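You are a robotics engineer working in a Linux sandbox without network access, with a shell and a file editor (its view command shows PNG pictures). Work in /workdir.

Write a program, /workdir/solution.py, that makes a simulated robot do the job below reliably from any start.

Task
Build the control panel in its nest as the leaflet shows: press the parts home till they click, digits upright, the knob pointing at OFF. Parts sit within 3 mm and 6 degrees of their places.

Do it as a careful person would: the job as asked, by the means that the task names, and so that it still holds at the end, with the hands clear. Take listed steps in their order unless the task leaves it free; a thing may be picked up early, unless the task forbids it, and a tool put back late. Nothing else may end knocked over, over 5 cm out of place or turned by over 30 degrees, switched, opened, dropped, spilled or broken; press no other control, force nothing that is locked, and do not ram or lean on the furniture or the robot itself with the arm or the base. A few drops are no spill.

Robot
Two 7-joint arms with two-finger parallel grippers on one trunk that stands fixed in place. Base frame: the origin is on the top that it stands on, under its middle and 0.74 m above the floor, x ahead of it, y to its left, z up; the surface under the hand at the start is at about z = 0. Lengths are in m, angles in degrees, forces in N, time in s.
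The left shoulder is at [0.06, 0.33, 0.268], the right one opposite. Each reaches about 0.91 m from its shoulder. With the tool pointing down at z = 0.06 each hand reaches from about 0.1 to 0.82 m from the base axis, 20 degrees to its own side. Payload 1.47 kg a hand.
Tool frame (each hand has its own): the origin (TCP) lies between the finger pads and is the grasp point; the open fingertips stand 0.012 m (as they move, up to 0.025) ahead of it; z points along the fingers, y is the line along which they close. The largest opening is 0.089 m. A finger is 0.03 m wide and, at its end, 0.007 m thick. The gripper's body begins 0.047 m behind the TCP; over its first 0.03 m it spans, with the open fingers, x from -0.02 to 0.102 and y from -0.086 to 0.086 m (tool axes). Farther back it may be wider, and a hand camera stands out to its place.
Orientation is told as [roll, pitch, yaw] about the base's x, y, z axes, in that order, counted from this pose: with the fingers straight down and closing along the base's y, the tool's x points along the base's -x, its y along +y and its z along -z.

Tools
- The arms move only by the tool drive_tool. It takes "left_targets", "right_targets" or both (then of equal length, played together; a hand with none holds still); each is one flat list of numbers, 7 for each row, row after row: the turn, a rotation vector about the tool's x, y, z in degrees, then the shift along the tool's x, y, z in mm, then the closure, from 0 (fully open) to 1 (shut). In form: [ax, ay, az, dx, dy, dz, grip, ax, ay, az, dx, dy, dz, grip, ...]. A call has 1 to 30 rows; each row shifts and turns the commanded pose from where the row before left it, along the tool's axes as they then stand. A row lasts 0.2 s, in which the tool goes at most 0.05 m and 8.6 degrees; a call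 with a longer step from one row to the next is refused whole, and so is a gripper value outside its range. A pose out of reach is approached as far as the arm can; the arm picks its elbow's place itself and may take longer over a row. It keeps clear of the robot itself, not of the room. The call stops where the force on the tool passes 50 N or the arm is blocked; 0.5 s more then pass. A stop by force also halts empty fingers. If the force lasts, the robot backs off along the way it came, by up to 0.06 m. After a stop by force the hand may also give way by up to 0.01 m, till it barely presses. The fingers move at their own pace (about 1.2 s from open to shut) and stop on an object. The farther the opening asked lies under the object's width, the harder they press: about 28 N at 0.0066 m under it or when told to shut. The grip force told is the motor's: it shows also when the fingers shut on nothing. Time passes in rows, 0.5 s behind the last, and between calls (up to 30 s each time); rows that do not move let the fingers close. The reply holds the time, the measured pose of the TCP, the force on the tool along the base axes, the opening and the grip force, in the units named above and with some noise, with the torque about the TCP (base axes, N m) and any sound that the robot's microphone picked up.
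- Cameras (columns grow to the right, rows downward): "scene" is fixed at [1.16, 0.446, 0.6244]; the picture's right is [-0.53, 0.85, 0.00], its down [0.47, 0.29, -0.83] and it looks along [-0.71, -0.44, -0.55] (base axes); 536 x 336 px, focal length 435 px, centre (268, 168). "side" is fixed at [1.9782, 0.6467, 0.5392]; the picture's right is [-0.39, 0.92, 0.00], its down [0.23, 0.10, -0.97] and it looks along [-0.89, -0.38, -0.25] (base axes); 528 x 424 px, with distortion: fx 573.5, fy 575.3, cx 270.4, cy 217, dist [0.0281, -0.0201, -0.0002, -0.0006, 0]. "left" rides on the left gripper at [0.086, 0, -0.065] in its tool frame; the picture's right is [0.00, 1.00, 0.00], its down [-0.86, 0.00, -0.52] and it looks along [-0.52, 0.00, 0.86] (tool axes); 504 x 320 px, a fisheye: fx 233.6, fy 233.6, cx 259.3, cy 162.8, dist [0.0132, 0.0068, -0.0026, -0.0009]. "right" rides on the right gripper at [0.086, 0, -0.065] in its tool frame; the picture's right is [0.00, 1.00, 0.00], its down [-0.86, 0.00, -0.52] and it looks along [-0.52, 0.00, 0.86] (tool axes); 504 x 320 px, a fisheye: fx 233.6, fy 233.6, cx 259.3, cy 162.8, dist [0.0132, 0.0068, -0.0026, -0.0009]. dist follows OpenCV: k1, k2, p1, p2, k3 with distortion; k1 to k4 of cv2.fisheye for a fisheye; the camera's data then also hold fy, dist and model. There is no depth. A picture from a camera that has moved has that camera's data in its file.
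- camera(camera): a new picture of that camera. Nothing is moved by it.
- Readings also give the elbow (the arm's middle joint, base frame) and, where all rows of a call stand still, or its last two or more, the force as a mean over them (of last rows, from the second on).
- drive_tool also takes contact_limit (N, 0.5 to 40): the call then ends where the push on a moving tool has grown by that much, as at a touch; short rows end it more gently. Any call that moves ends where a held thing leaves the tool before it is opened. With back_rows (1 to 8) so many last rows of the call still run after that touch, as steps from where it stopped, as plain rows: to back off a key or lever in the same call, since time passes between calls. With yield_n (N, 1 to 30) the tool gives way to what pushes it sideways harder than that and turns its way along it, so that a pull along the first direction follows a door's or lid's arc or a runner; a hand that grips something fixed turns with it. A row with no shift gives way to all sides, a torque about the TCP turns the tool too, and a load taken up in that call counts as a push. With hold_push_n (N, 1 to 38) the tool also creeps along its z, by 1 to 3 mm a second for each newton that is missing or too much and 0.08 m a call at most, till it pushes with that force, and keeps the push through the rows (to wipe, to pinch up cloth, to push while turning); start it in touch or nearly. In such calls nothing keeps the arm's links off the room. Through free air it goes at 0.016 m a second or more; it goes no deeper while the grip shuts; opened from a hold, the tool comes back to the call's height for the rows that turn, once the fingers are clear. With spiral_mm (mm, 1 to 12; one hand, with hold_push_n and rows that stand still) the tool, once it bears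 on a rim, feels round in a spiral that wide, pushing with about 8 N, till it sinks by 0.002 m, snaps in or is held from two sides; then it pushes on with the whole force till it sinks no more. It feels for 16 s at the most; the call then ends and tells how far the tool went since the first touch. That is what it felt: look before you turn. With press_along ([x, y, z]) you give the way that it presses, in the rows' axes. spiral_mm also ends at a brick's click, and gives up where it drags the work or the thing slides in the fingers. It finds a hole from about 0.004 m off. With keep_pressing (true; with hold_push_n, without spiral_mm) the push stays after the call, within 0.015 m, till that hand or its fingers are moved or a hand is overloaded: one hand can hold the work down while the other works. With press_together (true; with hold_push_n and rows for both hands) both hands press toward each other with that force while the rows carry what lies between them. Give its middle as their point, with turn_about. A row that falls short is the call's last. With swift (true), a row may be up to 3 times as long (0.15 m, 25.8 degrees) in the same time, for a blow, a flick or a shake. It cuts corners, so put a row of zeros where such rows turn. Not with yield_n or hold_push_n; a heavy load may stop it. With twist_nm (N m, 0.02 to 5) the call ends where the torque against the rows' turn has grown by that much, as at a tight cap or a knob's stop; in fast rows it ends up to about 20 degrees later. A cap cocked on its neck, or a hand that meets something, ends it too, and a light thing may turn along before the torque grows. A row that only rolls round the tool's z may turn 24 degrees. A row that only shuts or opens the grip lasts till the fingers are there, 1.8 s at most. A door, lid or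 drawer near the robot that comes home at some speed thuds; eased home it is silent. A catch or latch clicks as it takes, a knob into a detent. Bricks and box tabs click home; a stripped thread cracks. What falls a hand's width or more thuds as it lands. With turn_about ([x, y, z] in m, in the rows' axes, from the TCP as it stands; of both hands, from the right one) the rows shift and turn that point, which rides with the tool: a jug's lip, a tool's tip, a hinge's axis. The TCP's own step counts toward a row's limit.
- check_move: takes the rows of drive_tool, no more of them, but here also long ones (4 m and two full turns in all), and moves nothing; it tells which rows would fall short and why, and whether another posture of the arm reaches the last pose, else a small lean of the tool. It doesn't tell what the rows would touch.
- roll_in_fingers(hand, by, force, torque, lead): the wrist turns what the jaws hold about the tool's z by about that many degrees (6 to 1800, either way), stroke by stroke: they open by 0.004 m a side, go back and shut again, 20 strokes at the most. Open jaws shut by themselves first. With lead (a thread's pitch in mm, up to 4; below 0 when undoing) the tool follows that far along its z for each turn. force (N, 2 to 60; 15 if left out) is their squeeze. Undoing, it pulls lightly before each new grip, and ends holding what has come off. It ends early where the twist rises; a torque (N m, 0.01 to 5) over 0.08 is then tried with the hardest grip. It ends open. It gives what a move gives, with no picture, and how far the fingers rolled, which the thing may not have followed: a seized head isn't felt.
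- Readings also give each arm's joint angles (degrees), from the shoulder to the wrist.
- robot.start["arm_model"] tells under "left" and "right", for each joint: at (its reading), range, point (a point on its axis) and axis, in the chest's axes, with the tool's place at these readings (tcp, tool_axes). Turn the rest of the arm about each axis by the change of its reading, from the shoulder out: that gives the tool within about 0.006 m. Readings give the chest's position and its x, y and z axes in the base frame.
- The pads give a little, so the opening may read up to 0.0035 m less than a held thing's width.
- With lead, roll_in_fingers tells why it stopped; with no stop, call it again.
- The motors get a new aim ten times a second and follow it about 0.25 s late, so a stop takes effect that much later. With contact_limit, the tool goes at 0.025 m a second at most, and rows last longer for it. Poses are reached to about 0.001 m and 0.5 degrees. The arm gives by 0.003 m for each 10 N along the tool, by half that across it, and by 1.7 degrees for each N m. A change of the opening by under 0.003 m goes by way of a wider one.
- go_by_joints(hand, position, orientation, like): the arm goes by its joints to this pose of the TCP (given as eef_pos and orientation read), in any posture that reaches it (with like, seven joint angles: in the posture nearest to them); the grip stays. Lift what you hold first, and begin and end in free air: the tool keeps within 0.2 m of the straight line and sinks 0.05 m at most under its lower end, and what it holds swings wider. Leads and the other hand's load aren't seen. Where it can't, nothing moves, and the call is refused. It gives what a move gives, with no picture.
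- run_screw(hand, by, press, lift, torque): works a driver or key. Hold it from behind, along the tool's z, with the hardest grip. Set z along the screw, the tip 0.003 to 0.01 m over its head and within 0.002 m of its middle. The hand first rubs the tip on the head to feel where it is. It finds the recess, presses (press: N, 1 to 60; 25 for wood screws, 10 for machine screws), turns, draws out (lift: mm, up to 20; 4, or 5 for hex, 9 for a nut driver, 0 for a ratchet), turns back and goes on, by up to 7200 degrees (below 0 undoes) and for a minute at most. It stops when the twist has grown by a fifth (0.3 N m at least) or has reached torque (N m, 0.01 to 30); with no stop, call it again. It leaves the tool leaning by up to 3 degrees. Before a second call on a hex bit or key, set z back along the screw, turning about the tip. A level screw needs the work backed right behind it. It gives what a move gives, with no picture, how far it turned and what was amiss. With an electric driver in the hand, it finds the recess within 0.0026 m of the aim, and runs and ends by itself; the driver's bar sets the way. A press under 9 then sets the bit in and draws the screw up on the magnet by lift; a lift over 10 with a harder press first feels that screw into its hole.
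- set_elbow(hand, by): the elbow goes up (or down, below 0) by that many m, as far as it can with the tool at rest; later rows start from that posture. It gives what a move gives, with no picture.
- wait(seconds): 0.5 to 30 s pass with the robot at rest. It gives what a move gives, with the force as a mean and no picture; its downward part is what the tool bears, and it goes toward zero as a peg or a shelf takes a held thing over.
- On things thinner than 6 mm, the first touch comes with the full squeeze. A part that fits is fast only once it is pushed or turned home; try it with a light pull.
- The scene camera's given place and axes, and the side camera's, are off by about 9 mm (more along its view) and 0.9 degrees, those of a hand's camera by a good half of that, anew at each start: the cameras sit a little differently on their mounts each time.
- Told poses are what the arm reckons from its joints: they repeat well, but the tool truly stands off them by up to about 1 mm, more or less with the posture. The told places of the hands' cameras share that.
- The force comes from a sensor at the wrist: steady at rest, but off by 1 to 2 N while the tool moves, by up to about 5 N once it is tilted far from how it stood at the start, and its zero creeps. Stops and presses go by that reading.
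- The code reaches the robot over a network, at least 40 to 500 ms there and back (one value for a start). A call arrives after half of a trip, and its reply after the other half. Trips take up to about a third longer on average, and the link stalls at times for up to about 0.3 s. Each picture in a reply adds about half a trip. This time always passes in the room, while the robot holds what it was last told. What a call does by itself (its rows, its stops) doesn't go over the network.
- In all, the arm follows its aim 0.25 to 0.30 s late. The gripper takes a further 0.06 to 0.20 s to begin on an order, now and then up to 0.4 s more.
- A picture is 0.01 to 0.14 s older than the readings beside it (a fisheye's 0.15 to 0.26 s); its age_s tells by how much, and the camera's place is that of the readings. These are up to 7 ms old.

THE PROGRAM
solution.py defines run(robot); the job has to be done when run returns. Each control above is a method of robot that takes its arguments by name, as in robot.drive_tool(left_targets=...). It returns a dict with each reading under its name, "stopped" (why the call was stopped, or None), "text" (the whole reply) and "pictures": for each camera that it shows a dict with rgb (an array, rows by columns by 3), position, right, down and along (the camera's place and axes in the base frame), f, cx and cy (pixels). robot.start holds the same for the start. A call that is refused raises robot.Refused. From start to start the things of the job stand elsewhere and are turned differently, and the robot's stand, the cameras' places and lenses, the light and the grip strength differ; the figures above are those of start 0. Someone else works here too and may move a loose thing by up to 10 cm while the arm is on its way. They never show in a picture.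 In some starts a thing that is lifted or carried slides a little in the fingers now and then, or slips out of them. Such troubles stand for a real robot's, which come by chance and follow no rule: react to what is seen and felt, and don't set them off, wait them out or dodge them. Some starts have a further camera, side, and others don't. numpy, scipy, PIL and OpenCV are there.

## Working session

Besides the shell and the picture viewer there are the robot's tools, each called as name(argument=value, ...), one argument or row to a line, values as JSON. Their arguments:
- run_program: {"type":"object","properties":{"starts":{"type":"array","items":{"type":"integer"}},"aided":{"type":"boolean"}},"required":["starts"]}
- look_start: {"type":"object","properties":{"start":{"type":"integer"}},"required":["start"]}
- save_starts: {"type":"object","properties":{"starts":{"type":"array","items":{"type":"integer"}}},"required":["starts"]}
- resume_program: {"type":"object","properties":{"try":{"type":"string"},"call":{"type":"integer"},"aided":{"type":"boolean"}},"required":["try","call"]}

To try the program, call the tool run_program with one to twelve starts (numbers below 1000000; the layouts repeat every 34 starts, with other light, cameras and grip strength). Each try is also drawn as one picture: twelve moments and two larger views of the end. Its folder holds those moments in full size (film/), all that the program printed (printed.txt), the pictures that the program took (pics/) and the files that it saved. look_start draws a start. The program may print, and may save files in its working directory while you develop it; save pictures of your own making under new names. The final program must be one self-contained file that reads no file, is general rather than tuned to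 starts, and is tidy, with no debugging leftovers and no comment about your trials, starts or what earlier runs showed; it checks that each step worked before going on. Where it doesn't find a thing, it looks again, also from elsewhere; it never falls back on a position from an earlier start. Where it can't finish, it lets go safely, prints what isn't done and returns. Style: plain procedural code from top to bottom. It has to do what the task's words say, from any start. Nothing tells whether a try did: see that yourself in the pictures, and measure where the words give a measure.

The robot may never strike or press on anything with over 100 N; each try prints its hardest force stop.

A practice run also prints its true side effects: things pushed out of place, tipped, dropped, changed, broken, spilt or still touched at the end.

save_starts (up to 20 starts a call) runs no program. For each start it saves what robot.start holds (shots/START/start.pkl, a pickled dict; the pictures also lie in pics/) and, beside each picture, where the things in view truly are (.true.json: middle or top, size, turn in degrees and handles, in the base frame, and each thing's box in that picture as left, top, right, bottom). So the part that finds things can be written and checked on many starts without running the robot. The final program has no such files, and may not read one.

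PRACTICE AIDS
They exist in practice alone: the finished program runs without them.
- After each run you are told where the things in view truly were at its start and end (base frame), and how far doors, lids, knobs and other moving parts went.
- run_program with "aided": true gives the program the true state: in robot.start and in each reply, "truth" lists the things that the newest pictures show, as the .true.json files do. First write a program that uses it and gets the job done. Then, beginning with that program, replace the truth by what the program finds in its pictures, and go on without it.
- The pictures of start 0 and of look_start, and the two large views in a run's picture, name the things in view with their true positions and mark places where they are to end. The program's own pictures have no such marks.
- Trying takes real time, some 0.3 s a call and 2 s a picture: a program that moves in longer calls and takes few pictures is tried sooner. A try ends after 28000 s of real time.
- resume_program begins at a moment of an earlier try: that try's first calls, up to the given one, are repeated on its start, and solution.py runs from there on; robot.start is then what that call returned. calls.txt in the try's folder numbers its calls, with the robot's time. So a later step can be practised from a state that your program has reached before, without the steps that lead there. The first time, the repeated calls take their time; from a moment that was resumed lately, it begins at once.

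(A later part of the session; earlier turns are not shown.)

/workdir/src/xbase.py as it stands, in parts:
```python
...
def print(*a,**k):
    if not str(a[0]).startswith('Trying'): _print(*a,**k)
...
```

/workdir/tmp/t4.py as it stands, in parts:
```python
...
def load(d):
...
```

run_program(
  starts=[204,206,209,213,216,217,222,223,224],
)

```text
start 204: the program ran to its end; ended at 2135 s after 1168 calls; force stops 0; side effects: none; picture: runs/044_start204/film.png
truly, at the start (base frame, m): panel housing middle [0.525, 0.169, 0.015], turned 46.0 degrees; circuit board middle [0.699, -0.175, 0.031], turned 177.0 degrees; light ring middle [0.701, -0.074, 0.013], turned -120.0 degrees; relay middle [0.727, 0.159, 0.009], turned -49.0 degrees; relay middle [0.714, 0.117, 0.009], turned -13.0 degrees; display module middle [0.665, -0.277, 0.01], turned 65.0 degrees; buzzer middle [0.858, -0.034, 0.009], turned 8.0 degrees; fascia middle [0.226, -0.201, 0.015], turned -9.0 degrees; red power button middle [0.176, 0.162, 0.009], turned 9.0 degrees; grey option button middle [0.478, -0.172, 0.009], turned 160.0 degrees; grey option button middle [0.253, 0.153, 0.009], turned -36.0 degrees; grey option button middle [0.218, 0.142, 0.009], turned 53.0 degrees; grey option button middle [0.173, -0.096, 0.009], turned 173.0 degrees; grey option button middle [0.261, -0.009, 0.009], turned 101.0 degrees; green start button middle [0.188, 0.256, 0.009], turned -148.0 degrees; display window middle [0.231, -0.08, 0.006], turned 161.0 degrees
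truly, at the end (base frame, m): panel housing middle [0.47, -0.05, 0.027], turned -180.0 degrees; circuit board middle [0.47, -0.05, 0.04], turned -180.0 degrees; light ring middle [0.542, -0.049, 0.035], turned -102.0 degrees; relay middle [0.35, -0.061, 0.033], turned 0.0 degrees; relay middle [0.588, -0.061, 0.033], turned -179.0 degrees; display module middle [0.43, -0.061, 0.034], turned -179.0 degrees; buzzer middle [0.382, -0.061, 0.033], turned -114.0 degrees; fascia middle [0.47, -0.05, 0.042], turned -180.0 degrees; red power button middle [0.589, -0.034, 0.049], turned 132.0 degrees; grey option button middle [0.441, -0.034, 0.049], turned -14.0 degrees; grey option button middle [0.467, -0.034, 0.049], turned -169.0 degrees; grey option button middle [0.493, -0.034, 0.049], turned -121.0 degrees; grey option button middle [0.415, -0.034, 0.049], turned -107.0 degrees; grey option button middle [0.389, -0.034, 0.049], turned 176.0 degrees; green start button middle [0.351, -0.035, 0.049], turned 33.0 degrees; display window middle [0.43, -0.061, 0.05], turned -180.0 degrees
Trying again: the buzzer slipped out of the fingers.
Trying again: the hands can't get at the grey button.
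Trying again: the hands can't get at the grey button.
Trying again: the right arm was stopped or lost its load.
Trying again: the grey button slipped out of the fingers.
Trying again: the knob is no longer where it was.
All parts are in.

start 206: the program ran to its end; ended at 1571 s after 841 calls; force stops 0; side effects: none; picture: runs/044_start206/film.png
truly, at the start (base frame, m): panel housing middle [0.674, 0.197, 0.015], turned -5.0 degrees; circuit board middle [0.47, -0.055, 0.033], turned -93.0 degrees; light ring middle [0.673, -0.018, 0.013], turned 83.0 degrees; relay middle [0.689, 0.071, 0.009], turned 99.0 degrees; relay middle [0.451, 0.119, 0.009], turned -116.0 degrees; display module middle [0.558, -0.181, 0.01], turned 162.0 degrees; buzzer middle [0.62, -0.172, 0.009], turned 0.0 degrees; fascia middle [0.251, -0.199, 0.006], turned 5.0 degrees; red power button middle [0.31, 0.184, 0.009], turned 66.0 degrees; grey option button middle [0.4, -0.096, 0.009], turned 114.0 degrees; grey option button middle [0.179, 0.129, 0.009], turned -33.0 degrees; grey option button middle [0.204, -0.025, 0.009], turned 178.0 degrees; grey option button middle [0.119, 0.157, 0.009], turned -49.0 degrees; grey option button middle [0.095, -0.123, 0.009], turned -20.0 degrees; green start button middle [0.281, 0.144, 0.009], turned 31.0 degrees; display window middle [0.341, 0.111, 0.006], turned -90.0 degrees
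truly, at the end (base frame, m): panel housing middle [0.419, 0.0, 0.027], turned 0.0 degrees; circuit board middle [0.419, 0.001, 0.04], turned -180.0 degrees; light ring middle [0.49, 0.0, 0.035], turned -30.0 degrees; relay middle [0.537, -0.01, 0.033], turned -179.0 degrees; relay middle [0.299, -0.01, 0.033], turned -179.0 degrees; display module middle [0.379, -0.01, 0.034], turned -180.0 degrees; buzzer middle [0.331, -0.01, 0.033], turned -135.0 degrees; fascia middle [0.419, 0.0, 0.042], turned 180.0 degrees; red power button middle [0.539, 0.016, 0.049], turned -121.0 degrees; grey option button middle [0.443, 0.016, 0.049], turned -24.0 degrees; grey option button middle [0.365, 0.016, 0.049], turned -104.0 degrees; grey option button middle [0.391, 0.016, 0.049], turned 163.0 degrees; grey option button middle [0.339, 0.016, 0.049], turned 95.0 degrees; grey option button middle [0.417, 0.016, 0.049], turned -22.0 degrees; green start button middle [0.301, 0.016, 0.049], turned -144.0 degrees; display window middle [0.379, -0.011, 0.05], turned 0.0 degrees
Trying again: the knob is no longer where it was.
All parts are in.

start 209: the program ran to its end; ended at 1856 s after 1093 calls; force stops 0; side effects: none; picture: runs/044_start209/film.png
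truly, at the start (base frame, m): panel housing middle [0.369, 0.177, 0.015], turned 180.0 degrees; circuit board middle [0.404, -0.037, 0.033], turned 95.0 degrees; light ring middle [0.6, 0.059, 0.013], turned -175.0 degrees; relay middle [0.594, 0.151, 0.009], turned -36.0 degrees; relay middle [0.666, 0.21, 0.009], turned 164.0 degrees; display module middle [0.692, 0.04, 0.01], turned 151.0 degrees; buzzer middle [0.546, 0.218, 0.009], turned -11.0 degrees; fascia middle [0.252, -0.074, 0.013], turned 64.0 degrees; grey option button middle [0.432, 0.265, 0.009], turned -65.0 degrees; grey option button middle [0.24, 0.304, 0.009], turned -17.0 degrees; grey option button middle [0.109, 0.026, 0.009], turned -21.0 degrees; grey option button middle [0.395, 0.268, 0.009], turned -33.0 degrees; green start button middle [0.178, 0.158, 0.009], turned 76.0 degrees; display window middle [0.291, -0.183, 0.006], turned 94.0 degrees; program knob middle [0.148, 0.213, 0.01], turned 89.0 degrees; panel leaflet middle [0.383, -0.354, 0.133], turned 180.0 degrees
truly, at the end (base frame, m): panel housing middle [0.37, 0.05, 0.027], turned 0.0 degrees; circuit board middle [0.37, 0.05, 0.04], turned 180.0 degrees; light ring middle [0.442, 0.049, 0.035], turned 5.0 degrees; relay middle [0.25, 0.039, 0.033], turned -180.0 degrees; relay middle [0.488, 0.039, 0.033], turned -1.0 degrees; display module middle [0.33, 0.039, 0.034], turned 180.0 degrees; buzzer middle [0.282, 0.039, 0.033], turned 43.0 degrees; fascia middle [0.37, 0.05, 0.042], turned -180.0 degrees; red power button middle [0.49, 0.066, 0.049], turned 101.0 degrees; grey option button middle [0.368, 0.066, 0.049], turned -171.0 degrees; grey option button middle [0.316, 0.065, 0.049], turned -38.0 degrees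; grey option button middle [0.342, 0.065, 0.049], turned 22.0 degrees; grey option button middle [0.394, 0.066, 0.049], turned 174.0 degrees; grey option button middle [0.29, 0.065, 0.049], turned -139.0 degrees; green start button middle [0.252, 0.065, 0.049], turned 30.0 degrees; display window middle [0.33, 0.038, 0.05], turned 180.0 degrees
truly, parts that move: bench meter range knob turns from 0 (shut) to 180 (open) degrees: 0 at the start, 0 to 0 on the way, 0 at the end
Trying again: the left arm was stopped or lost its load.
All parts are in.

start 213: the program ran to its end; ended at 1495 s after 937 calls; force stops 0; side effects: none; picture: runs/044_start213/film.png
truly, at the start (base frame, m): panel housing middle [0.743, 0.18, 0.015], turned 149.0 degrees; circuit board middle [0.492, -0.016, 0.034], turned 161.0 degrees; light ring middle [0.776, -0.075, 0.013], turned 176.0 degrees; relay middle [0.74, -0.023, 0.009], turned 43.0 degrees; relay middle [0.519, 0.152, 0.009], turned 48.0 degrees; display module middle [0.673, -0.27, 0.01], turned -159.0 degrees; buzzer middle [0.846, -0.185, 0.009], turned 162.0 degrees; fascia middle [0.368, -0.243, 0.012], turned -173.0 degrees; red power button middle [0.474, -0.143, 0.009], turned -25.0 degrees; grey option button middle [0.27, 0.233, 0.009], turned -91.0 degrees; grey option button middle [0.247, 0.108, 0.009], turned -127.0 degrees; grey option button middle [0.202, -0.082, 0.009], turned -146.0 degrees; grey option button middle [0.286, -0.072, 0.009], turned -87.0 degrees; grey option button middle [0.358, -0.109, 0.009], turned -28.0 degrees; green start button middle [0.074, 0.096, 0.009], turned -109.0 degrees; display window middle [0.414, -0.276, 0.006], turned 37.0 degrees
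truly, at the end (base frame, m): panel housing middle [0.52, -0.051, 0.027], turned -180.0 degrees; circuit board middle [0.52, -0.051, 0.04], turned 180.0 degrees; light ring middle [0.592, -0.051, 0.035], turned -51.0 degrees; relay middle [0.638, -0.062, 0.033], turned 0.0 degrees; relay middle [0.4, -0.062, 0.033], turned -179.0 degrees; display module middle [0.48, -0.062, 0.034], turned -179.0 degrees; buzzer middle [0.432, -0.062, 0.033], turned -72.0 degrees; fascia middle [0.52, -0.051, 0.042], turned -180.0 degrees; red power button middle [0.64, -0.034, 0.049], turned -93.0 degrees; grey option button middle [0.518, -0.035, 0.049], turned 74.0 degrees; grey option button middle [0.492, -0.035, 0.049], turned 25.0 degrees; grey option button middle [0.466, -0.035, 0.049], turned 34.0 degrees; grey option button middle [0.544, -0.035, 0.049], turned -71.0 degrees; grey option button middle [0.44, -0.035, 0.049], turned 171.0 degrees; green start button middle [0.402, -0.035, 0.049], turned 84.0 degrees; display window middle [0.48, -0.062, 0.05], turned 0.0 degrees
All parts are in.

start 216: the program ran to its end; ended at 1783 s after 1092 calls; force stops 0; side effects: none; picture: runs/044_start216/film.png
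truly, at the start (base frame, m): panel housing middle [0.419, 0.167, 0.015], turned 32.0 degrees; circuit board middle [0.56, -0.186, 0.031], turned 94.0 degrees; light ring middle [0.626, 0.088, 0.013], turned -82.0 degrees; relay middle [0.731, 0.134, 0.009], turned 151.0 degrees; relay middle [0.682, -0.226, 0.009], turned -7.0 degrees; display module middle [0.783, -0.035, 0.01], turned 51.0 degrees; buzzer middle [0.682, 0.16, 0.009], turned 67.0 degrees; fascia middle [0.43, -0.203, 0.014], turned 103.0 degrees; red power button middle [0.192, 0.23, 0.009], turned 110.0 degrees; grey option button middle [0.232, 0.1, 0.009], turned -103.0 degrees; grey option button middle [0.15, 0.213, 0.009], turned 105.0 degrees; grey option button middle [0.2, -0.066, 0.009], turned 148.0 degrees; grey option button middle [0.168, -0.168, 0.009], turned 28.0 degrees; grey option button middle [0.107, -0.109, 0.009], turned -121.0 degrees; green start button middle [0.319, 0.02, 0.009], turned -94.0 degrees; display window middle [0.232, 0.172, 0.006], turned -47.0 degrees
truly, at the end (base frame, m): panel housing middle [0.47, -0.05, 0.027], turned 0.0 degrees; circuit board middle [0.47, -0.05, 0.04], turned 180.0 degrees; light ring middle [0.542, -0.051, 0.035], turned 118.0 degrees; relay middle [0.588, -0.061, 0.033], turned -180.0 degrees; relay middle [0.35, -0.061, 0.033], turned 0.0 degrees; display module middle [0.43, -0.061, 0.034], turned 180.0 degrees; buzzer middle [0.382, -0.061, 0.033], turned 130.0 degrees; fascia middle [0.47, -0.05, 0.042], turned -180.0 degrees; red power button middle [0.59, -0.034, 0.049], turned 13.0 degrees; grey option button middle [0.494, -0.034, 0.049], turned 152.0 degrees; grey option button middle [0.468, -0.034, 0.049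], turned -124.0 degrees; grey option button middle [0.39, -0.034, 0.049], turned -55.0 degrees; grey option button middle [0.416, -0.034, 0.049], turned -141.0 degrees; grey option button middle [0.442, -0.034, 0.049], turned 75.0 degrees; green start button middle [0.352, -0.034, 0.049], turned -36.0 degrees; display window middle [0.43, -0.061, 0.05], turned 0.0 degrees
Trying again: the left arm was stopped or lost its load.
Trying again: the left arm was stopped or lost its load.
Trying again: the right arm was stopped or lost its load.
A catch has popped open, so the window is pressed again.
All parts are in.

start 217: the program ran to its end; ended at 2093 s after 1307 calls; force stops 0; side effects: none; picture: runs/044_start217/film.png
truly, at the start (base frame, m): panel housing middle [0.601, 0.186, 0.015], turned -22.0 degrees; circuit board middle [0.637, -0.218, 0.032], turned 7.0 degrees; light ring middle [0.766, -0.122, 0.013], turned 93.0 degrees; relay middle [0.723, 0.055, 0.009], turned -161.0 degrees; relay middle [0.545, -0.119, 0.009], turned -79.0 degrees; display module middle [0.761, -0.022, 0.01], turned -74.0 degrees; buzzer middle [0.818, -0.018, 0.009], turned -43.0 degrees; fascia middle [0.305, -0.212, 0.015], turned -7.0 degrees; red power button middle [0.433, -0.134, 0.009], turned -109.0 degrees; grey option button middle [0.378, 0.177, 0.009], turned 11.0 degrees; grey option button middle [0.507, 0.061, 0.009], turned 103.0 degrees; grey option button middle [0.274, 0.115, 0.009], turned -105.0 degrees; grey option button middle [0.283, 0.067, 0.009], turned 110.0 degrees; grey option button middle [0.267, 0.217, 0.009], turned 21.0 degrees; green start button middle [0.113, -0.13, 0.009], turned -150.0 degrees; display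 window middle [0.327, 0.098, 0.006], turned 91.0 degrees
truly, at the end (base frame, m): panel housing middle [0.47, -0.05, 0.027], turned 0.0 degrees; circuit board middle [0.47, -0.05, 0.04], turned -180.0 degrees; light ring middle [0.542, -0.05, 0.035], turned 10.0 degrees; relay middle [0.35, -0.061, 0.033], turned -180.0 degrees; relay middle [0.588, -0.06, 0.033], turned 180.0 degrees; display module middle [0.43, -0.061, 0.034], turned -179.0 degrees; buzzer middle [0.382, -0.061, 0.033], turned 160.0 degrees; fascia middle [0.47, -0.05, 0.042], turned 180.0 degrees; red power button middle [0.59, -0.034, 0.049], turned -124.0 degrees; grey option button middle [0.468, -0.034, 0.049], turned -100.0 degrees; grey option button middle [0.494, -0.034, 0.049], turned 53.0 degrees; grey option button middle [0.442, -0.034, 0.049], turned -160.0 degrees; grey option button middle [0.416, -0.034, 0.049], turned -54.0 degrees; grey option button middle [0.39, -0.033, 0.049], turned 148.0 degrees; green start button middle [0.352, -0.033, 0.049], turned 14.0 degrees; display window middle [0.43, -0.061, 0.05], turned 180.0 degrees
Trying again: the right arm was stopped or lost its load.
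Trying again: the right arm was stopped or lost its load.
Trying again: the green button slipped out of the fingers.
Trying again: the green button has been moved.
Trying again: the green button slipped out of the fingers.
Trying again: the green button slipped out of the fingers.
All parts are in.

start 222: the program ran to its end; ended at 1491 s after 831 calls; force stops 0; side effects: none; picture: runs/044_start222/film.png
truly, at the start (base frame, m): panel housing middle [0.667, 0.184, 0.015], turned 177.0 degrees; circuit board middle [0.541, -0.24, 0.028], turned -140.0 degrees; light ring middle [0.781, -0.034, 0.013], turned -9.0 degrees; relay middle [0.665, 0.039, 0.009], turned -110.0 degrees; relay middle [0.679, -0.057, 0.009], turned 172.0 degrees; display module middle [0.75, 0.092, 0.01], turned 160.0 degrees; buzzer middle [0.634, 0.086, 0.009], turned -96.0 degrees; fascia middle [0.197, -0.18, 0.006], turned -92.0 degrees; red power button middle [0.368, 0.05, 0.009], turned -179.0 degrees; grey option button middle [0.423, 0.141, 0.009], turned -161.0 degrees; grey option button middle [0.402, 0.221, 0.009], turned 32.0 degrees; grey option button middle [0.136, -0.104, 0.009], turned -118.0 degrees; grey option button middle [0.285, -0.099, 0.009], turned -43.0 degrees; grey option button middle [0.317, 0.075, 0.009], turned -1.0 degrees; green start button middle [0.428, 0.097, 0.009], turned -6.0 degrees; display window middle [0.102, -0.18, 0.006], turned 5.0 degrees
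truly, at the end (base frame, m): panel housing middle [0.469, -0.05, 0.027], turned -180.0 degrees; circuit board middle [0.469, -0.05, 0.04], turned -180.0 degrees; light ring middle [0.541, -0.05, 0.035], turned -100.0 degrees; relay middle [0.349, -0.062, 0.033], turned 1.0 degrees; relay middle [0.587, -0.061, 0.033], turned 180.0 degrees; display module middle [0.429, -0.061, 0.034], turned 180.0 degrees; buzzer middle [0.381, -0.061, 0.033], turned 159.0 degrees; fascia middle [0.469, -0.05, 0.042], turned -180.0 degrees; red power button middle [0.589, -0.034, 0.049], turned 69.0 degrees; grey option button middle [0.493, -0.034, 0.049], turned -53.0 degrees; grey option button middle [0.415, -0.035, 0.049], turned 3.0 degrees; grey option button middle [0.441, -0.034, 0.049], turned -51.0 degrees; grey option button middle [0.389, -0.035, 0.049], turned -54.0 degrees; grey option button middle [0.467, -0.034, 0.049], turned -104.0 degrees; green start button middle [0.351, -0.035, 0.049], turned -5.0 degrees; display window middle [0.429, -0.062, 0.05], turned 180.0 degrees
All parts are in.

start 223: the program ran to its end; ended at 1478 s after 883 calls; force stops 0; side effects: none; picture: runs/044_start223/film.png
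truly, at the start (base frame, m): panel housing middle [0.503, 0.132, 0.015], turned -179.0 degrees; circuit board middle [0.817, -0.104, 0.027], turned -5.0 degrees; light ring middle [0.788, 0.106, 0.013], turned 164.0 degrees; relay middle [0.549, -0.237, 0.009], turned -140.0 degrees; relay middle [0.803, 0.017, 0.009], turned -130.0 degrees; display module middle [0.797, -0.027, 0.01], turned -176.0 degrees; buzzer middle [0.692, 0.131, 0.009], turned -88.0 degrees; fascia middle [0.388, -0.158, 0.013], turned -122.0 degrees; red power button middle [0.26, 0.256, 0.009], turned -122.0 degrees; grey option button middle [0.162, -0.064, 0.009], turned 4.0 degrees; grey option button middle [0.579, 0.202, 0.009], turned -147.0 degrees; grey option button middle [0.38, 0.236, 0.009], turned 118.0 degrees; grey option button middle [0.431, 0.207, 0.009], turned 39.0 degrees; grey option button middle [0.083, 0.015, 0.009], turned -90.0 degrees; green start button middle [0.543, 0.074, 0.009], turned -156.0 degrees; display window middle [0.247, 0.172, 0.006], turned 62.0 degrees
truly, at the end (base frame, m): panel housing middle [0.519, 0.0, 0.027], turned -180.0 degrees; circuit board middle [0.52, 0.0, 0.04], turned 180.0 degrees; light ring middle [0.592, 0.0, 0.035], turned -51.0 degrees; relay middle [0.4, -0.011, 0.033], turned -180.0 degrees; relay middle [0.638, -0.012, 0.033], turned 180.0 degrees; display module middle [0.48, -0.011, 0.034], turned -179.0 degrees; buzzer middle [0.432, -0.011, 0.033], turned -103.0 degrees; fascia middle [0.519, 0.0, 0.042], turned 180.0 degrees; red power button middle [0.639, 0.015, 0.049], turned -77.0 degrees; grey option button middle [0.465, 0.016, 0.049], turned 35.0 degrees; grey option button middle [0.543, 0.015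, 0.049], turned 124.0 degrees; grey option button middle [0.517, 0.016, 0.049], turned 41.0 degrees; grey option button middle [0.491, 0.016, 0.049], turned -81.0 degrees; grey option button middle [0.439, 0.016, 0.049], turned 41.0 degrees; green start button middle [0.401, 0.016, 0.049], turned 114.0 degrees; display window middle [0.479, -0.011, 0.05], turned 180.0 degrees
All parts are in.

start 224: the program ran to its end; ended at 604 s after 352 calls; force stops 0; side effects: none; picture: runs/044_start224/film.png
truly, at the start (base frame, m): panel housing middle [0.464, 0.064, 0.015], turned 178.0 degrees; circuit board middle [0.64, -0.252, 0.028], turned -147.0 degrees; light ring middle [0.733, 0.121, 0.013], turned 125.0 degrees; relay middle [0.586, 0.187, 0.009], turned 83.0 degrees; relay middle [0.832, 0.093, 0.009], turned -25.0 degrees; display module middle [0.519, 0.147, 0.01], turned 82.0 degrees; buzzer middle [0.884, -0.121, 0.009], turned -130.0 degrees; fascia middle [0.312, -0.2, 0.016], turned -11.0 degrees; red power button middle [0.356, 0.202, 0.009], turned 59.0 degrees; grey option button middle [0.485, 0.207, 0.009], turned 146.0 degrees; grey option button middle [0.105, 0.084, 0.009], turned -32.0 degrees; grey option button middle [0.393, 0.197, 0.009], turned 97.0 degrees; grey option button middle [0.426, 0.174, 0.009], turned -170.0 degrees; grey option button middle [0.259, -0.06, 0.009], turned 152.0 degrees; green start button middle [0.269, 0.205, 0.009], turned -166.0 degrees; display window middle [0.141, 0.212, 0.006], turned -3.0 degrees
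truly, at the end (base frame, m): panel housing middle [0.469, -0.05, 0.027], turned 0.0 degrees; circuit board middle [0.47, -0.05, 0.04], turned 180.0 degrees; light ring middle [0.733, 0.121, 0.013], turned 125.0 degrees; relay middle [0.586, 0.187, 0.009], turned 83.0 degrees; relay middle [0.832, 0.093, 0.009], turned -25.0 degrees; display module middle [0.519, 0.147, 0.01], turned 82.0 degrees; buzzer middle [0.95, -0.106, 0.009], turned -137.0 degrees; fascia middle [0.312, -0.2, 0.016], turned -11.0 degrees; red power button middle [0.356, 0.202, 0.009], turned 59.0 degrees; grey option button middle [0.485, 0.207, 0.009], turned 146.0 degrees; grey option button middle [0.105, 0.084, 0.009], turned -32.0 degrees; grey option button middle [0.393, 0.197, 0.009], turned 97.0 degrees; grey option button middle [0.426, 0.174, 0.009], turned -170.0 degrees; grey option button middle [0.259, -0.06, 0.009], turned 152.0 degrees; green start button middle [0.269, 0.205, 0.009], turned -166.0 degrees; display window middle [0.141, 0.212, 0.006], turned -3.0 degrees
Trying again: the fingers did not close on the buzzer.
Trying again: the hands can't get at the buzzer.
Trying again: the hands can't get at the buzzer.
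Trying again: the hands can't get at the buzzer.
Trying again: the hands can't get at the buzzer.
Trying again: the hands can't get at the buzzer.
Trying again: the hands can't get at the buzzer.
Trying again: the hands can't get at the buzzer.
Trying again: the hands can't get at the buzzer.
Trying again: the hands can't get at the buzzer.
Trying again: the hands can't get at the buzzer.
Trying again: the hands can't get at the buzzer.
Trying again: the hands can't get at the buzzer.
Trying again: the hands can't get at the buzzer.
Trying again: the hands can't get at the buzzer.
Trying again: the hands can't get at the buzzer.
Trying again: the hands can't get at the buzzer.
Trying again: the hands can't get at the buzzer.
Trying again: the hands can't get at the buzzer.
Trying again: the hands can't get at the buzzer.
Trying again: the hands can't get at the buzzer.
Trying again: the hands can't get at the buzzer.
Trying again: the hands can't get at the buzzer.
Trying again: the hands can't get at the buzzer.
Stopped: the buzzer could not be put in. Not put in: buzzer, relay, relay, display, ring, fascia, grey button, grey button, grey button, grey button, grey button, green button, red button, window, knob.
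```

```bash
cd /workdir; ls runs/044_start224 runs/044_start224/pics | head -30; ls runs/044_start224/pics | wc -l; sed -n '165,200p' runs/044_start224/calls.txt | cut -c1-250; grep -h -A6 "BUZZER" runs/0{29,32}_start54/log.txt | cut -c1-170 | head -40
```

```text
runs/044_start224:
calls.txt
film
film.png
pics
printed.txt
solution.py

runs/044_start224/pics:
000_left.json
000_left.png
000_right.json
000_right.png
000_scene.json
000_scene.png
000_side.json
000_side.png
011_left.json
011_left.png
015_left.json
015_left.png
020_left.json
020_left.png
023_left.json
023_left.png
028_left.json
028_left.png
033_left.json
033_left.png
040_right.json
176
165 310.8 s go_by_joints
166 312.1 s go_by_joints
167 313.4 s wait
168 313.6 s camera
169 315.2 s go_by_joints
170 316.5 s wait
171 316.7 s camera
172 320.3 s go_by_joints
173 321.9 s go_by_joints
174 324.2 s go_by_joints
175 325.8 s go_by_joints
176 327.0 s wait
177 327.2 s camera
178 328.9 s go_by_joints
179 330.3 s go_by_joints
180 331.5 s wait
181 331.7 s camera
182 338.0 s go_by_joints
183 339.6 s drive_tool
184 340.8 s wait
185 341.0 s camera
186 342.7 s drive_tool
187 344.0 s drive_tool
188 345.3 s drive_tool
189 347.3 s drive_tool
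190 349.2 s drive_tool
191 351.1 s drive_tool
192 353.2 s drive_tool
193 355.2 s go_by_joints
194 356.4 s wait
195 356.6 s camera
196 358.3 s go_by_joints
197 359.8 s go_by_joints
198 361.1 s wait
199 361.3 s camera
200 364.6 s go_by_joints
134/33 BUZZER [884.2 -120.6 0. ] yaw -154.5 tilt 0.0 0.71 2.24 287 | true [-0.2 -0.4 0.5] tilt 0/0
134/33 MOVE buzzer right [873.8 -122.5 31.3] yaw 10.5 tilt 135.0 -> [442.2 87.3 31.3] yaw 165.0 tilt 135.0
138/34  hover [-0.2 -0.5 -0. -0. -0. -0. ] [0.77] | true [0.1 0.1 0.5] tilt 0/0
141/34  grip [0.6 0. 0.2 -0.1 -0. -0.1] 0.0
146/35  in hand [-0.5 0.2 0. 0. -1. 0. ] [0.7] | true [-1.1 -0.2 0.4] tilt 0/1
148/35  laid [-0.7 -0.4 1.3 -0. -0. 0.3] [0.0, 0.7, -0.6]
158/37 BUZZER [431. 88.7 -0. ] yaw -53.4 tilt 0.0 0.78 2.16 336 | true [-0. 0.3 0.5] tilt 0/0
162/38  hover [-0.4 0.6 -0. 0. 0. 0. ] [0.72] | true [0.4 -0.3 0.5] tilt 0/0
166/38  grip [0.3 0.3 -0.1 0.1 0.3 -0.2] 0.0
170/39  in hand [-0.4 0. 0. -0. -0.4 -0. ] [0.63] | true [-0.2 0.7 0.6] tilt 0/0
172/39  base [0.2 -0.2 0.1] touch [-0.2 -0.7 -0.1] [0.0, -0.3, 0.7] heard: snap
176/40  seated [0. 0.4 -0. ] [0.55] heard: snap | true [-0.4 -0.1 0.5] tilt 0/0
182/42 RELAY [831.6 93. 0. ] yaw -26.5 tilt 0.0 0.67 2.21 383 | true [0.4 0. 0.5] tilt 0/0 yaw 1
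--
206/40 BUZZER [884.1 -120.9 -0. ] yaw -69.5 tilt 0.0 0.79 2.29 396 | true [-0.1 -0.1 0.5] tilt 0/0
206/40 MOVE buzzer right [873.5 -121.9 31.3] yaw 5.5 tilt 135.0 -> [355.5 94.5 31.3] yaw 45.0 tilt 135.0
211/41  hover [-0.2 -0.3 -0. -0. -0. -0. ] [0.75] | true [0.1 0.2 0.5] tilt 0/0
216/41  grip [-0.3 0.2 0.6 -0.1 -0.2 -0.1] 0.0
222/42  in hand [-0.4 0.3 0. 0. -0.6 0. ] [0.69] | true [0.1 0.4 0.5] tilt 0/1
224/42  laid [0.8 -0.6 -0.5 -0.2 0.1 0.3] [0.3, -0.1, 1.4]
237/44 BUZZER [362.9 101.9 0. ] yaw -143.4 tilt 0.0 0.74 2.18 455 | true [0.1 0.1 0.5] tilt 0/0
241/45  hover [0.8 0.5 -0. 0. -0. 0. ] [0.57] | true [-0.7 -0.4 0.5] tilt 0/0
246/45  grip [0. -0. 0.1 0. 0.3 0. ] 0.0
252/46  in hand [0.2 0.4 0.1 -0. -1.2 -0. ] [0.63] | true [-0.7 0.3 -1.4] tilt 1/2
254/46  base [0.1 -0.2 0. ] touch [0.4 -0.6 1.4] [0.0, -0.2, 0.7] heard: snap
258/47  seated [0.1 -0.1 0. ] [0.49] heard: snap | true [0.2 0.2 0.5] tilt 0/0
266/49 RELAY [831.3 92.8 0. ] yaw 154.7 tilt 0.0 0.69 2.21 505 | true [0.7 0.2 0.5] tilt 0/0 yaw 0
```

View /workdir/runs/044_start224/film.png

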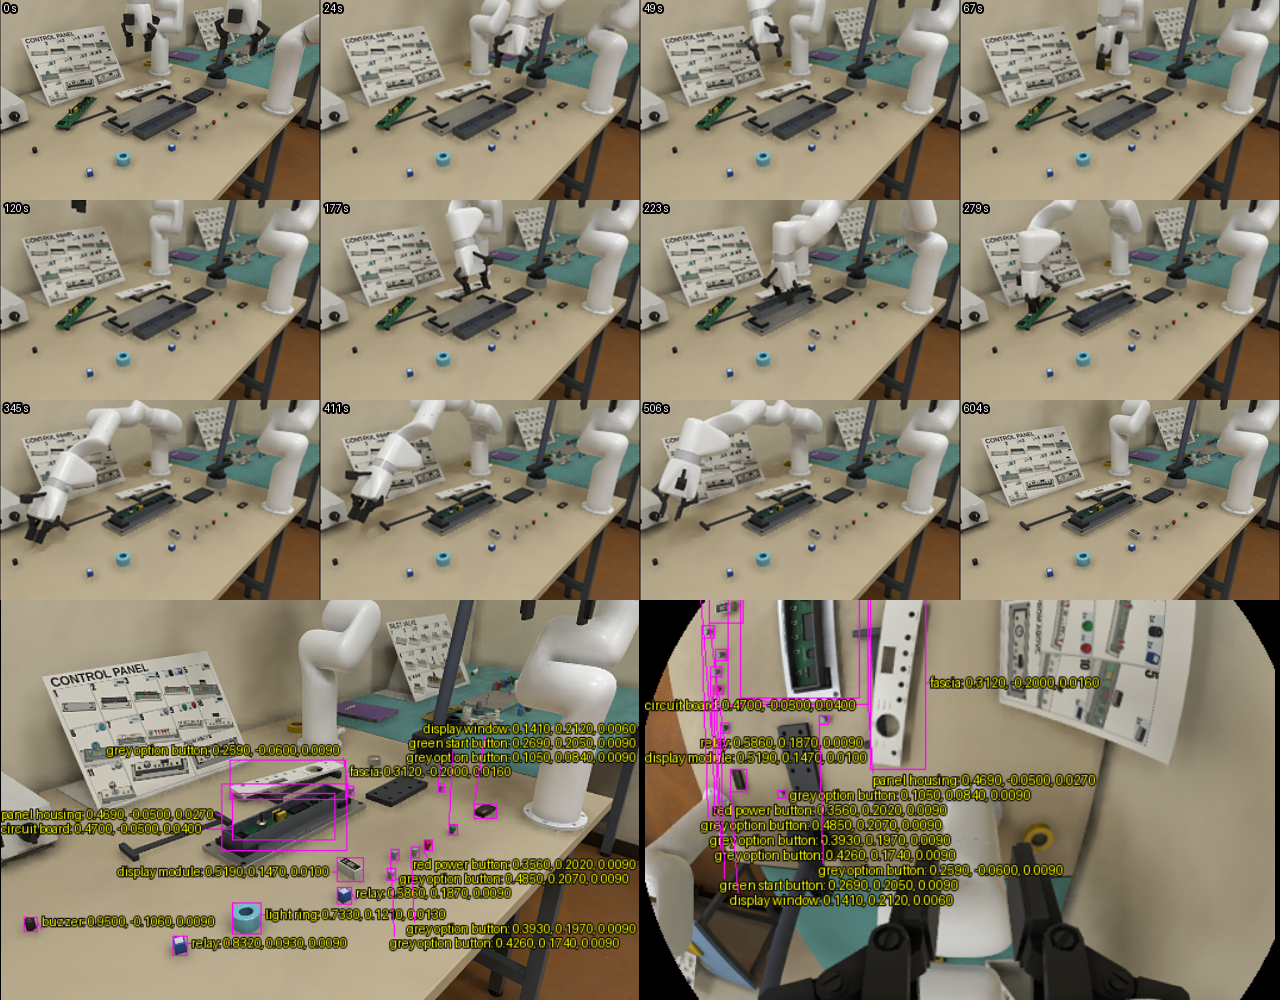

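```bash
cd /workdir; ls runs/044_start224/film; ls runs/044_start224/pics | grep -E "^(18|19)"; cat runs/044_start224/pics/185_right.json; python - <<'E'
import cv2,glob,numpy as np
F=sorted(glob.glob('runs/044_start224/film/*'))
a=cv2.imread([f for f in F if f.endswith(('png','jpg'))][8]); b=cv2.imread('runs/044_start224/pics/185_right.png')
a=cv2.resize(a,(int(a.shape[1]*400/a.shape[0]),400)); b=cv2.resize(b,(630,400))
cv2.imwrite('tmp/a.jpg',np.hstack([a,b]))
E
```

```text
00_0s.png
01_24s.png
02_49s.png
03_67s.png
04_120s.png
05_177s.png
06_223s.png
07_279s.png
08_345s.png
09_411s.png
10_506s.png
11_604s.png
184_right.json
184_right.png
188_right.json
188_right.png
192_right.json
192_right.png
197_right.json
197_right.pngcat: runs/044_start224/pics/185_right.json: No such file or directory
[ WARN:0@0.015] global loadsave.cpp:275 findDecoder imread_('runs/044_start224/pics/185_right.png'): can't open/read file: check file path/integrity
Traceback (most recent call last):
  File "<stdin>", line 4, in <module>
cv2.error: OpenCV(4.12.0) /io/opencv/modules/imgproc/src/resize.cpp:4208: error: (-215:Assertion failed) !ssize.empty() in function 'resize'
```

```bash
cd /workdir; python - <<'E'
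import cv2,glob,numpy as np,json
d='runs/044_start224'
C=[int(l.split()[0]) for l in open(d+'/calls.txt') if 'camera' in l]
P=sorted([f for f in glob.glob(d+'/pics/*.png') if '/000_' not in f],key=lambda f:int(f.split('/')[-1].split('_')[0]))
print(len(C),len(P)); f=P[C.index(185)]; print(f,open(f[:-3]+'json').read()[:900])
a=cv2.imread(d+'/film/08_345s.png'); b=cv2.imread(f)
a=cv2.resize(a,(int(a.shape[1]*400/a.shape[0]),400)); b=cv2.resize(b,(630,400))
cv2.imwrite('tmp/a.jpg',np.hstack([a,b]))
E
```

```text
84 84
runs/044_start224/pics/215_right.png {"position": [0.8733, -0.126, 0.2008], "right": [0.2782, -0.9605, -0.0036], "down": [-0.9328, -0.2693, -0.2393], "along": [0.2288, 0.07, -0.9709], "f": 233.6, "cx": 259.3, "cy": 162.8, "fy": 233.6, "dist": [0.0132, 0.0068, -0.0026, -0.0009], "model": "fisheye", "age_s": 0.22}
```

View /workdir/tmp/a.jpg

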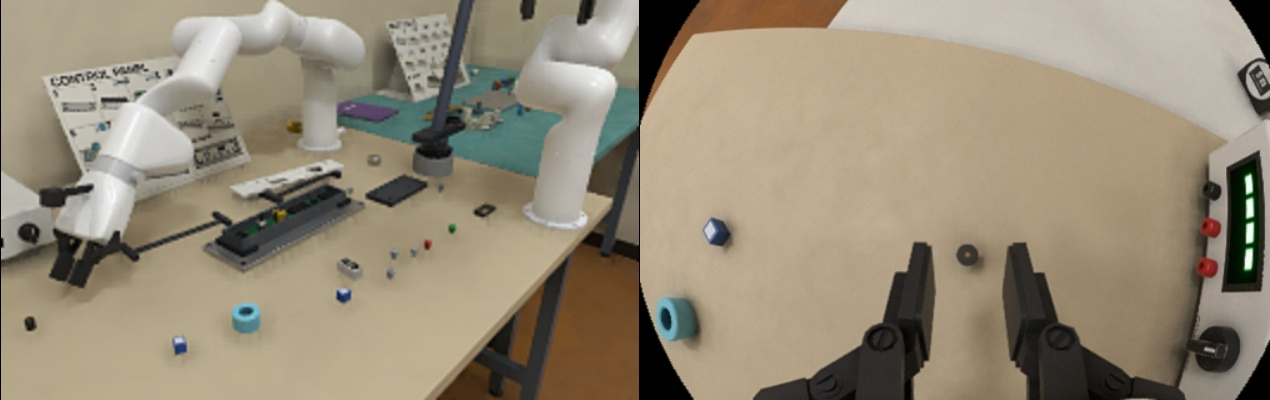

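```bash
cd /workdir; cat tmp/t10.py; (python tmp/t10.py 11 200 > tmp/o1.txt &  python tmp/t10.py 12 200 > tmp/o2.txt; wait); tail -n 15 tmp/o1.txt tmp/o2.txt | cut -c1-220
```

```text
# Monte-Carlo: a dropped part in a random rest; can the planner get it home?
exec(open('/workdir/tmp/lib.py').read())
import re
seed=int(sys.argv[1]); R=np.random.default_rng(seed); T0=time.time()
runs=[r for r in sorted(glob.glob('runs/04[01]*/log.txt')) if '117' not in r and '135' not in r]
while time.time()-T0<float(sys.argv[2]):
    f=R.choice(runs); load_run(f[:-8])
    E=[(int(m.group(1)),m.group(2).lower()) for l in open(f) if (m:=re.match(r'\d+/(\d+) ([A-Z ]+) \[',l)) and m.group(2).lower() in SMALL_PARTS]
    for rep in range(4):
        name=R.choice(SMALL_PARTS); C=[e for e in E if e[1]==name]; i=C[R.integers(len(C))][0]
        pic(i); job.failed={h:[] for h in SIDE}; N=known('nest').pose; job.bare=near_nest(520,330)&(BENCH[...,0]<900)
        k=sum(t.seated for t in job.things); 
        if SEATS[k][0]!=name or not loose([name]): continue
        goal=N@SEATS[k][1]; p=loose([name])[0]; a=middle_of(p); floor=deck_heights()
        for _ in range(200):
            xy=a+(goal[:3,3]-a)*(seed%2)+R.normal(0,40,3); rests=rests_of(p.kind); r=R.integers(len(rests))
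            p.pose=shift(*xy[:2],floor[cell_at(xy)])@turn('z',R.uniform(0,360))@rests[r]
            if room_round(p,all_but(p))>-0.5: break
        o=f"{f[9:-8]}:{i} {name} r{r} at {middle_of(p).round()} "; t0=time.time()
        for k in range(8):
            if plan_to_fit(p,goal): o+=' OK'; break
            pl=plan_to_move(p)
            if not pl: pickle.dump((f,i,name,p.pose),open(f"tmp/stuck_{f[14:-8]}_{i}.pkl","wb")); o+=' STUCK near '+str([t.name+'*'*t.seated for t in all_but(p) if gap_between(p,t,30)<30]); break
            p.pose=pl[1].pose; o+=f">{tilt_of(p.pose):.0f}"
            if 95<tilt_of(p.pose)<150: p.pose=shift(*middle_of(p)[:2])@turn('z',90+np.degrees(np.arctan2(p.pose[1,2],p.pose[0,2])))@rests[1]
            elif 85<tilt_of(p.pose)<95: p.pose=shift(z=-lowest_of(p))@p.pose
            elif tilt_of(p.pose)<5: p.pose=shift(*middle_of(p)[:2])@turn('z',yaw_of(p.pose))
        else: o+=' LOOP'
        print(o,round(time.time()-t0),flush=True)
==> tmp/o1.txt <==
start112:164 knob r2 at [491.   7.  22.] >105>0 OK 9
start112:69 display r3 at [443.  -8.  34.] >0 OK 5
start112:43 buzzer r2 at [317. -95.  21.] >120>0 OK 21
start113:61 display r0 at [398. -82.  10.] >0 OK 7
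start113:113 green button r1 at [277.  49.  19.] >0 OK 4
start113:52 relay r0 at [530.  49.  20.]  OK 0
start113:70 ring r2 at [505.  91.  13.] >105>0 OK 6
start47:76 ring r1 at [ 549. -123.   21.] >90>0 OK 6
start47:67 display r0 at [ 399. -102.   22.] >0 OK 4
start47:127 red button r1 at [531. -21.  55.] >90>0 OK 6
start47:51 relay r0 at [ 553. -111.    8.]  OK 0
start65:37 buzzer r2 at [380. -12.  20.] >105>0 OK 39
start65:65 ring r2 at [ 562. -103.   25.] >105>0 OK 6
start65:37 buzzer r1 at [ 388. -115.    7.] >90>0 OK 8
start65:93 grey button r0 at [ 509. -114.    9.]  OK 3

==> tmp/o2.txt <==
start47:132 window r0 at [259. 183.   6.]  OK 0
start47:107 grey button r2 at [343.  65.   9.] >120>0 OK 6
start47:58 relay r0 at [651. 121.   9.]  OK 0
start68:47 relay r3 at [705. 128.   8.] >0 OK 3
start68:130 window r0 at [ 225. -105.    5.]  OK 0
start68:52 display r3 at [ 619. -261.   22.] >90>0 OK 5
start68:52 display r2 at [ 689. -309.   10.] >120>0 OK 6
start65:130 green button r2 at [237. -62.   9.] >120>0 OK 6
start65:61 ring r0 at [757.  -7.  13.] >0 OK 4
start65:135 red button r2 at [297.  91.   9.] >120>0 OK 7
start65:145 knob r1 at [103. -98.  18.] >0 OK 4
start112:43 buzzer r0 at [ 677. -201.    8.]  OK 0
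start112:43 buzzer r2 at [ 668. -317.    8.] >120>0 OK 5
start112:64 relay r3 at [520.   1.  20.] >0 OK 4
start112:64 relay r1 at [452.  23.   9.] >90>0 OK 13
```

```bash
cd /workdir; cat > tmp/kn.py <<'E'
# knob close-ups from the last picture of final-build runs, rectified on the knob top and on the fascia top
import sys,glob,json,cv2,numpy as np
I=[]
for d in sorted(sum((glob.glob('runs/'+a) for a in sys.argv[1:]),[])):
    if 'All parts' not in open(d+'/printed.txt').read(): continue
    f=sorted(glob.glob(d+'/pics/*.png'),key=lambda f:int(f.split('/')[-1].split('_')[0]))[-1]; c=json.load(open(f[:-3]+'json')); im=cv2.imread(f)
    p=np.array(c['position'])*1000; R=np.array([c['right'],c['down'],c['along']])
    tz=0.8557*R[2]-0.5175*R[1]; tx=-0.8557*R[1]-0.5175*R[2]; o=p-86.3*tx+65*tz
    sc=3.2; x,y=np.meshgrid(o[0]+50-np.arange(320)/sc,o[1]-45+np.arange(290)/sc)
    S=(np.dstack([x,y,0*x+69])-p)@R.T; a=np.hypot(S[...,0],S[...,1]); t=np.arctan2(a,S[...,2]); r=c['f']*t*np.polyval([*c['dist'][::-1],1],t*t)/a
    w=cv2.remap(im,np.float32(S[...,0]*r+c['cx']),np.float32(S[...,1]*r+c['cy']),cv2.INTER_CUBIC)
    F=np.float32(w); red=F[...,2]-F[...,1]; red-=np.median(red); red[np.hypot(x-o[0],y-o[1])>24]=0; m=red>0.5*red.max()
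    n,L,st,_=cv2.connectedComponentsWithStats(np.uint8(m)); m=L==1+st[1:,4].argmax()
    P=np.c_[x[m],y[m]]; v=np.linalg.eigh(np.cov(P.T))[1][:,1]; ang=(np.degrees(np.arctan2(v[1],v[0]))+45)%90-45
    cv2.putText(w,f"{d[14:]} {ang:.1f}",(3,14),0,.5,(0,0,255),1); I.append(w); print(d[14:],round(ang,1),end='; ')
while len(I)%4: I.append(0*I[0])
cv2.imwrite('tmp/a.jpg',np.vstack([np.hstack(I[k:k+4]) for k in range(0,len(I),4)]),[1,90])
E
python tmp/kn.py '044*'
```

```text
204 0.1; 206 -0.5; 209 1.6; 213 -0.2; 216 -0.2; 217 2.2; 222 -0.8; 223 -0.6; 
```

View /workdir/tmp/a.jpg

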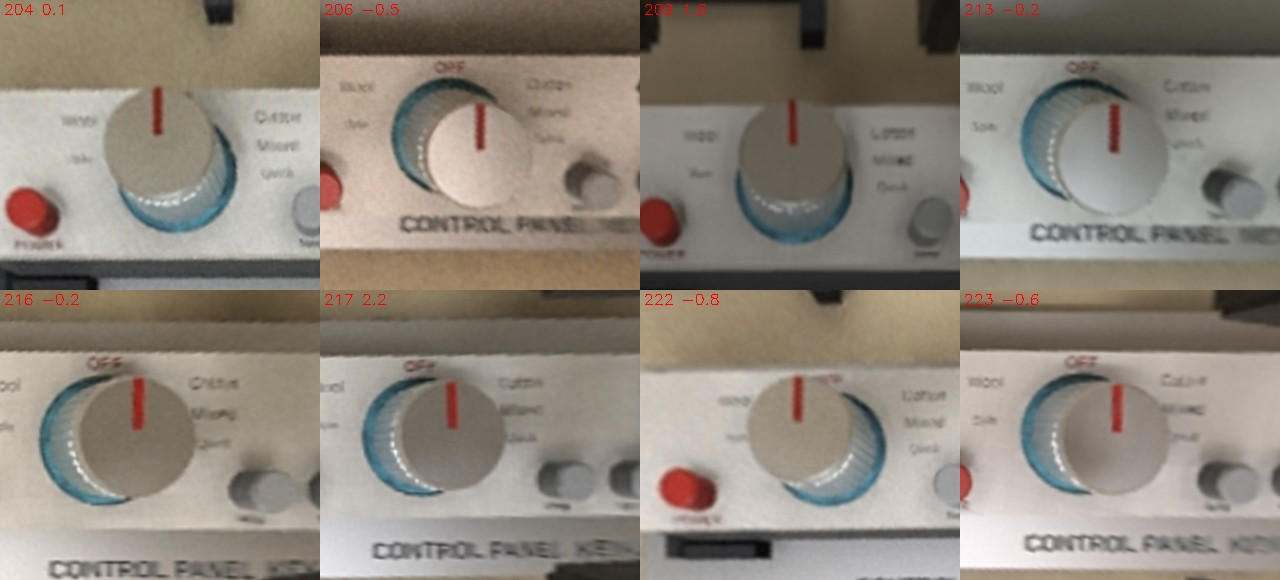

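```bash
cd /workdir; wc -l tmp/o1.txt tmp/o2.txt; grep -v " OK " tmp/o1.txt tmp/o2.txt | cut -c1-200
```

```text
  32 tmp/o1.txt
  44 tmp/o2.txt
  76 total
tmp/o2.txt:start66:56 display r0 at [936.  98.  10.]  STUCK near [] 1
```

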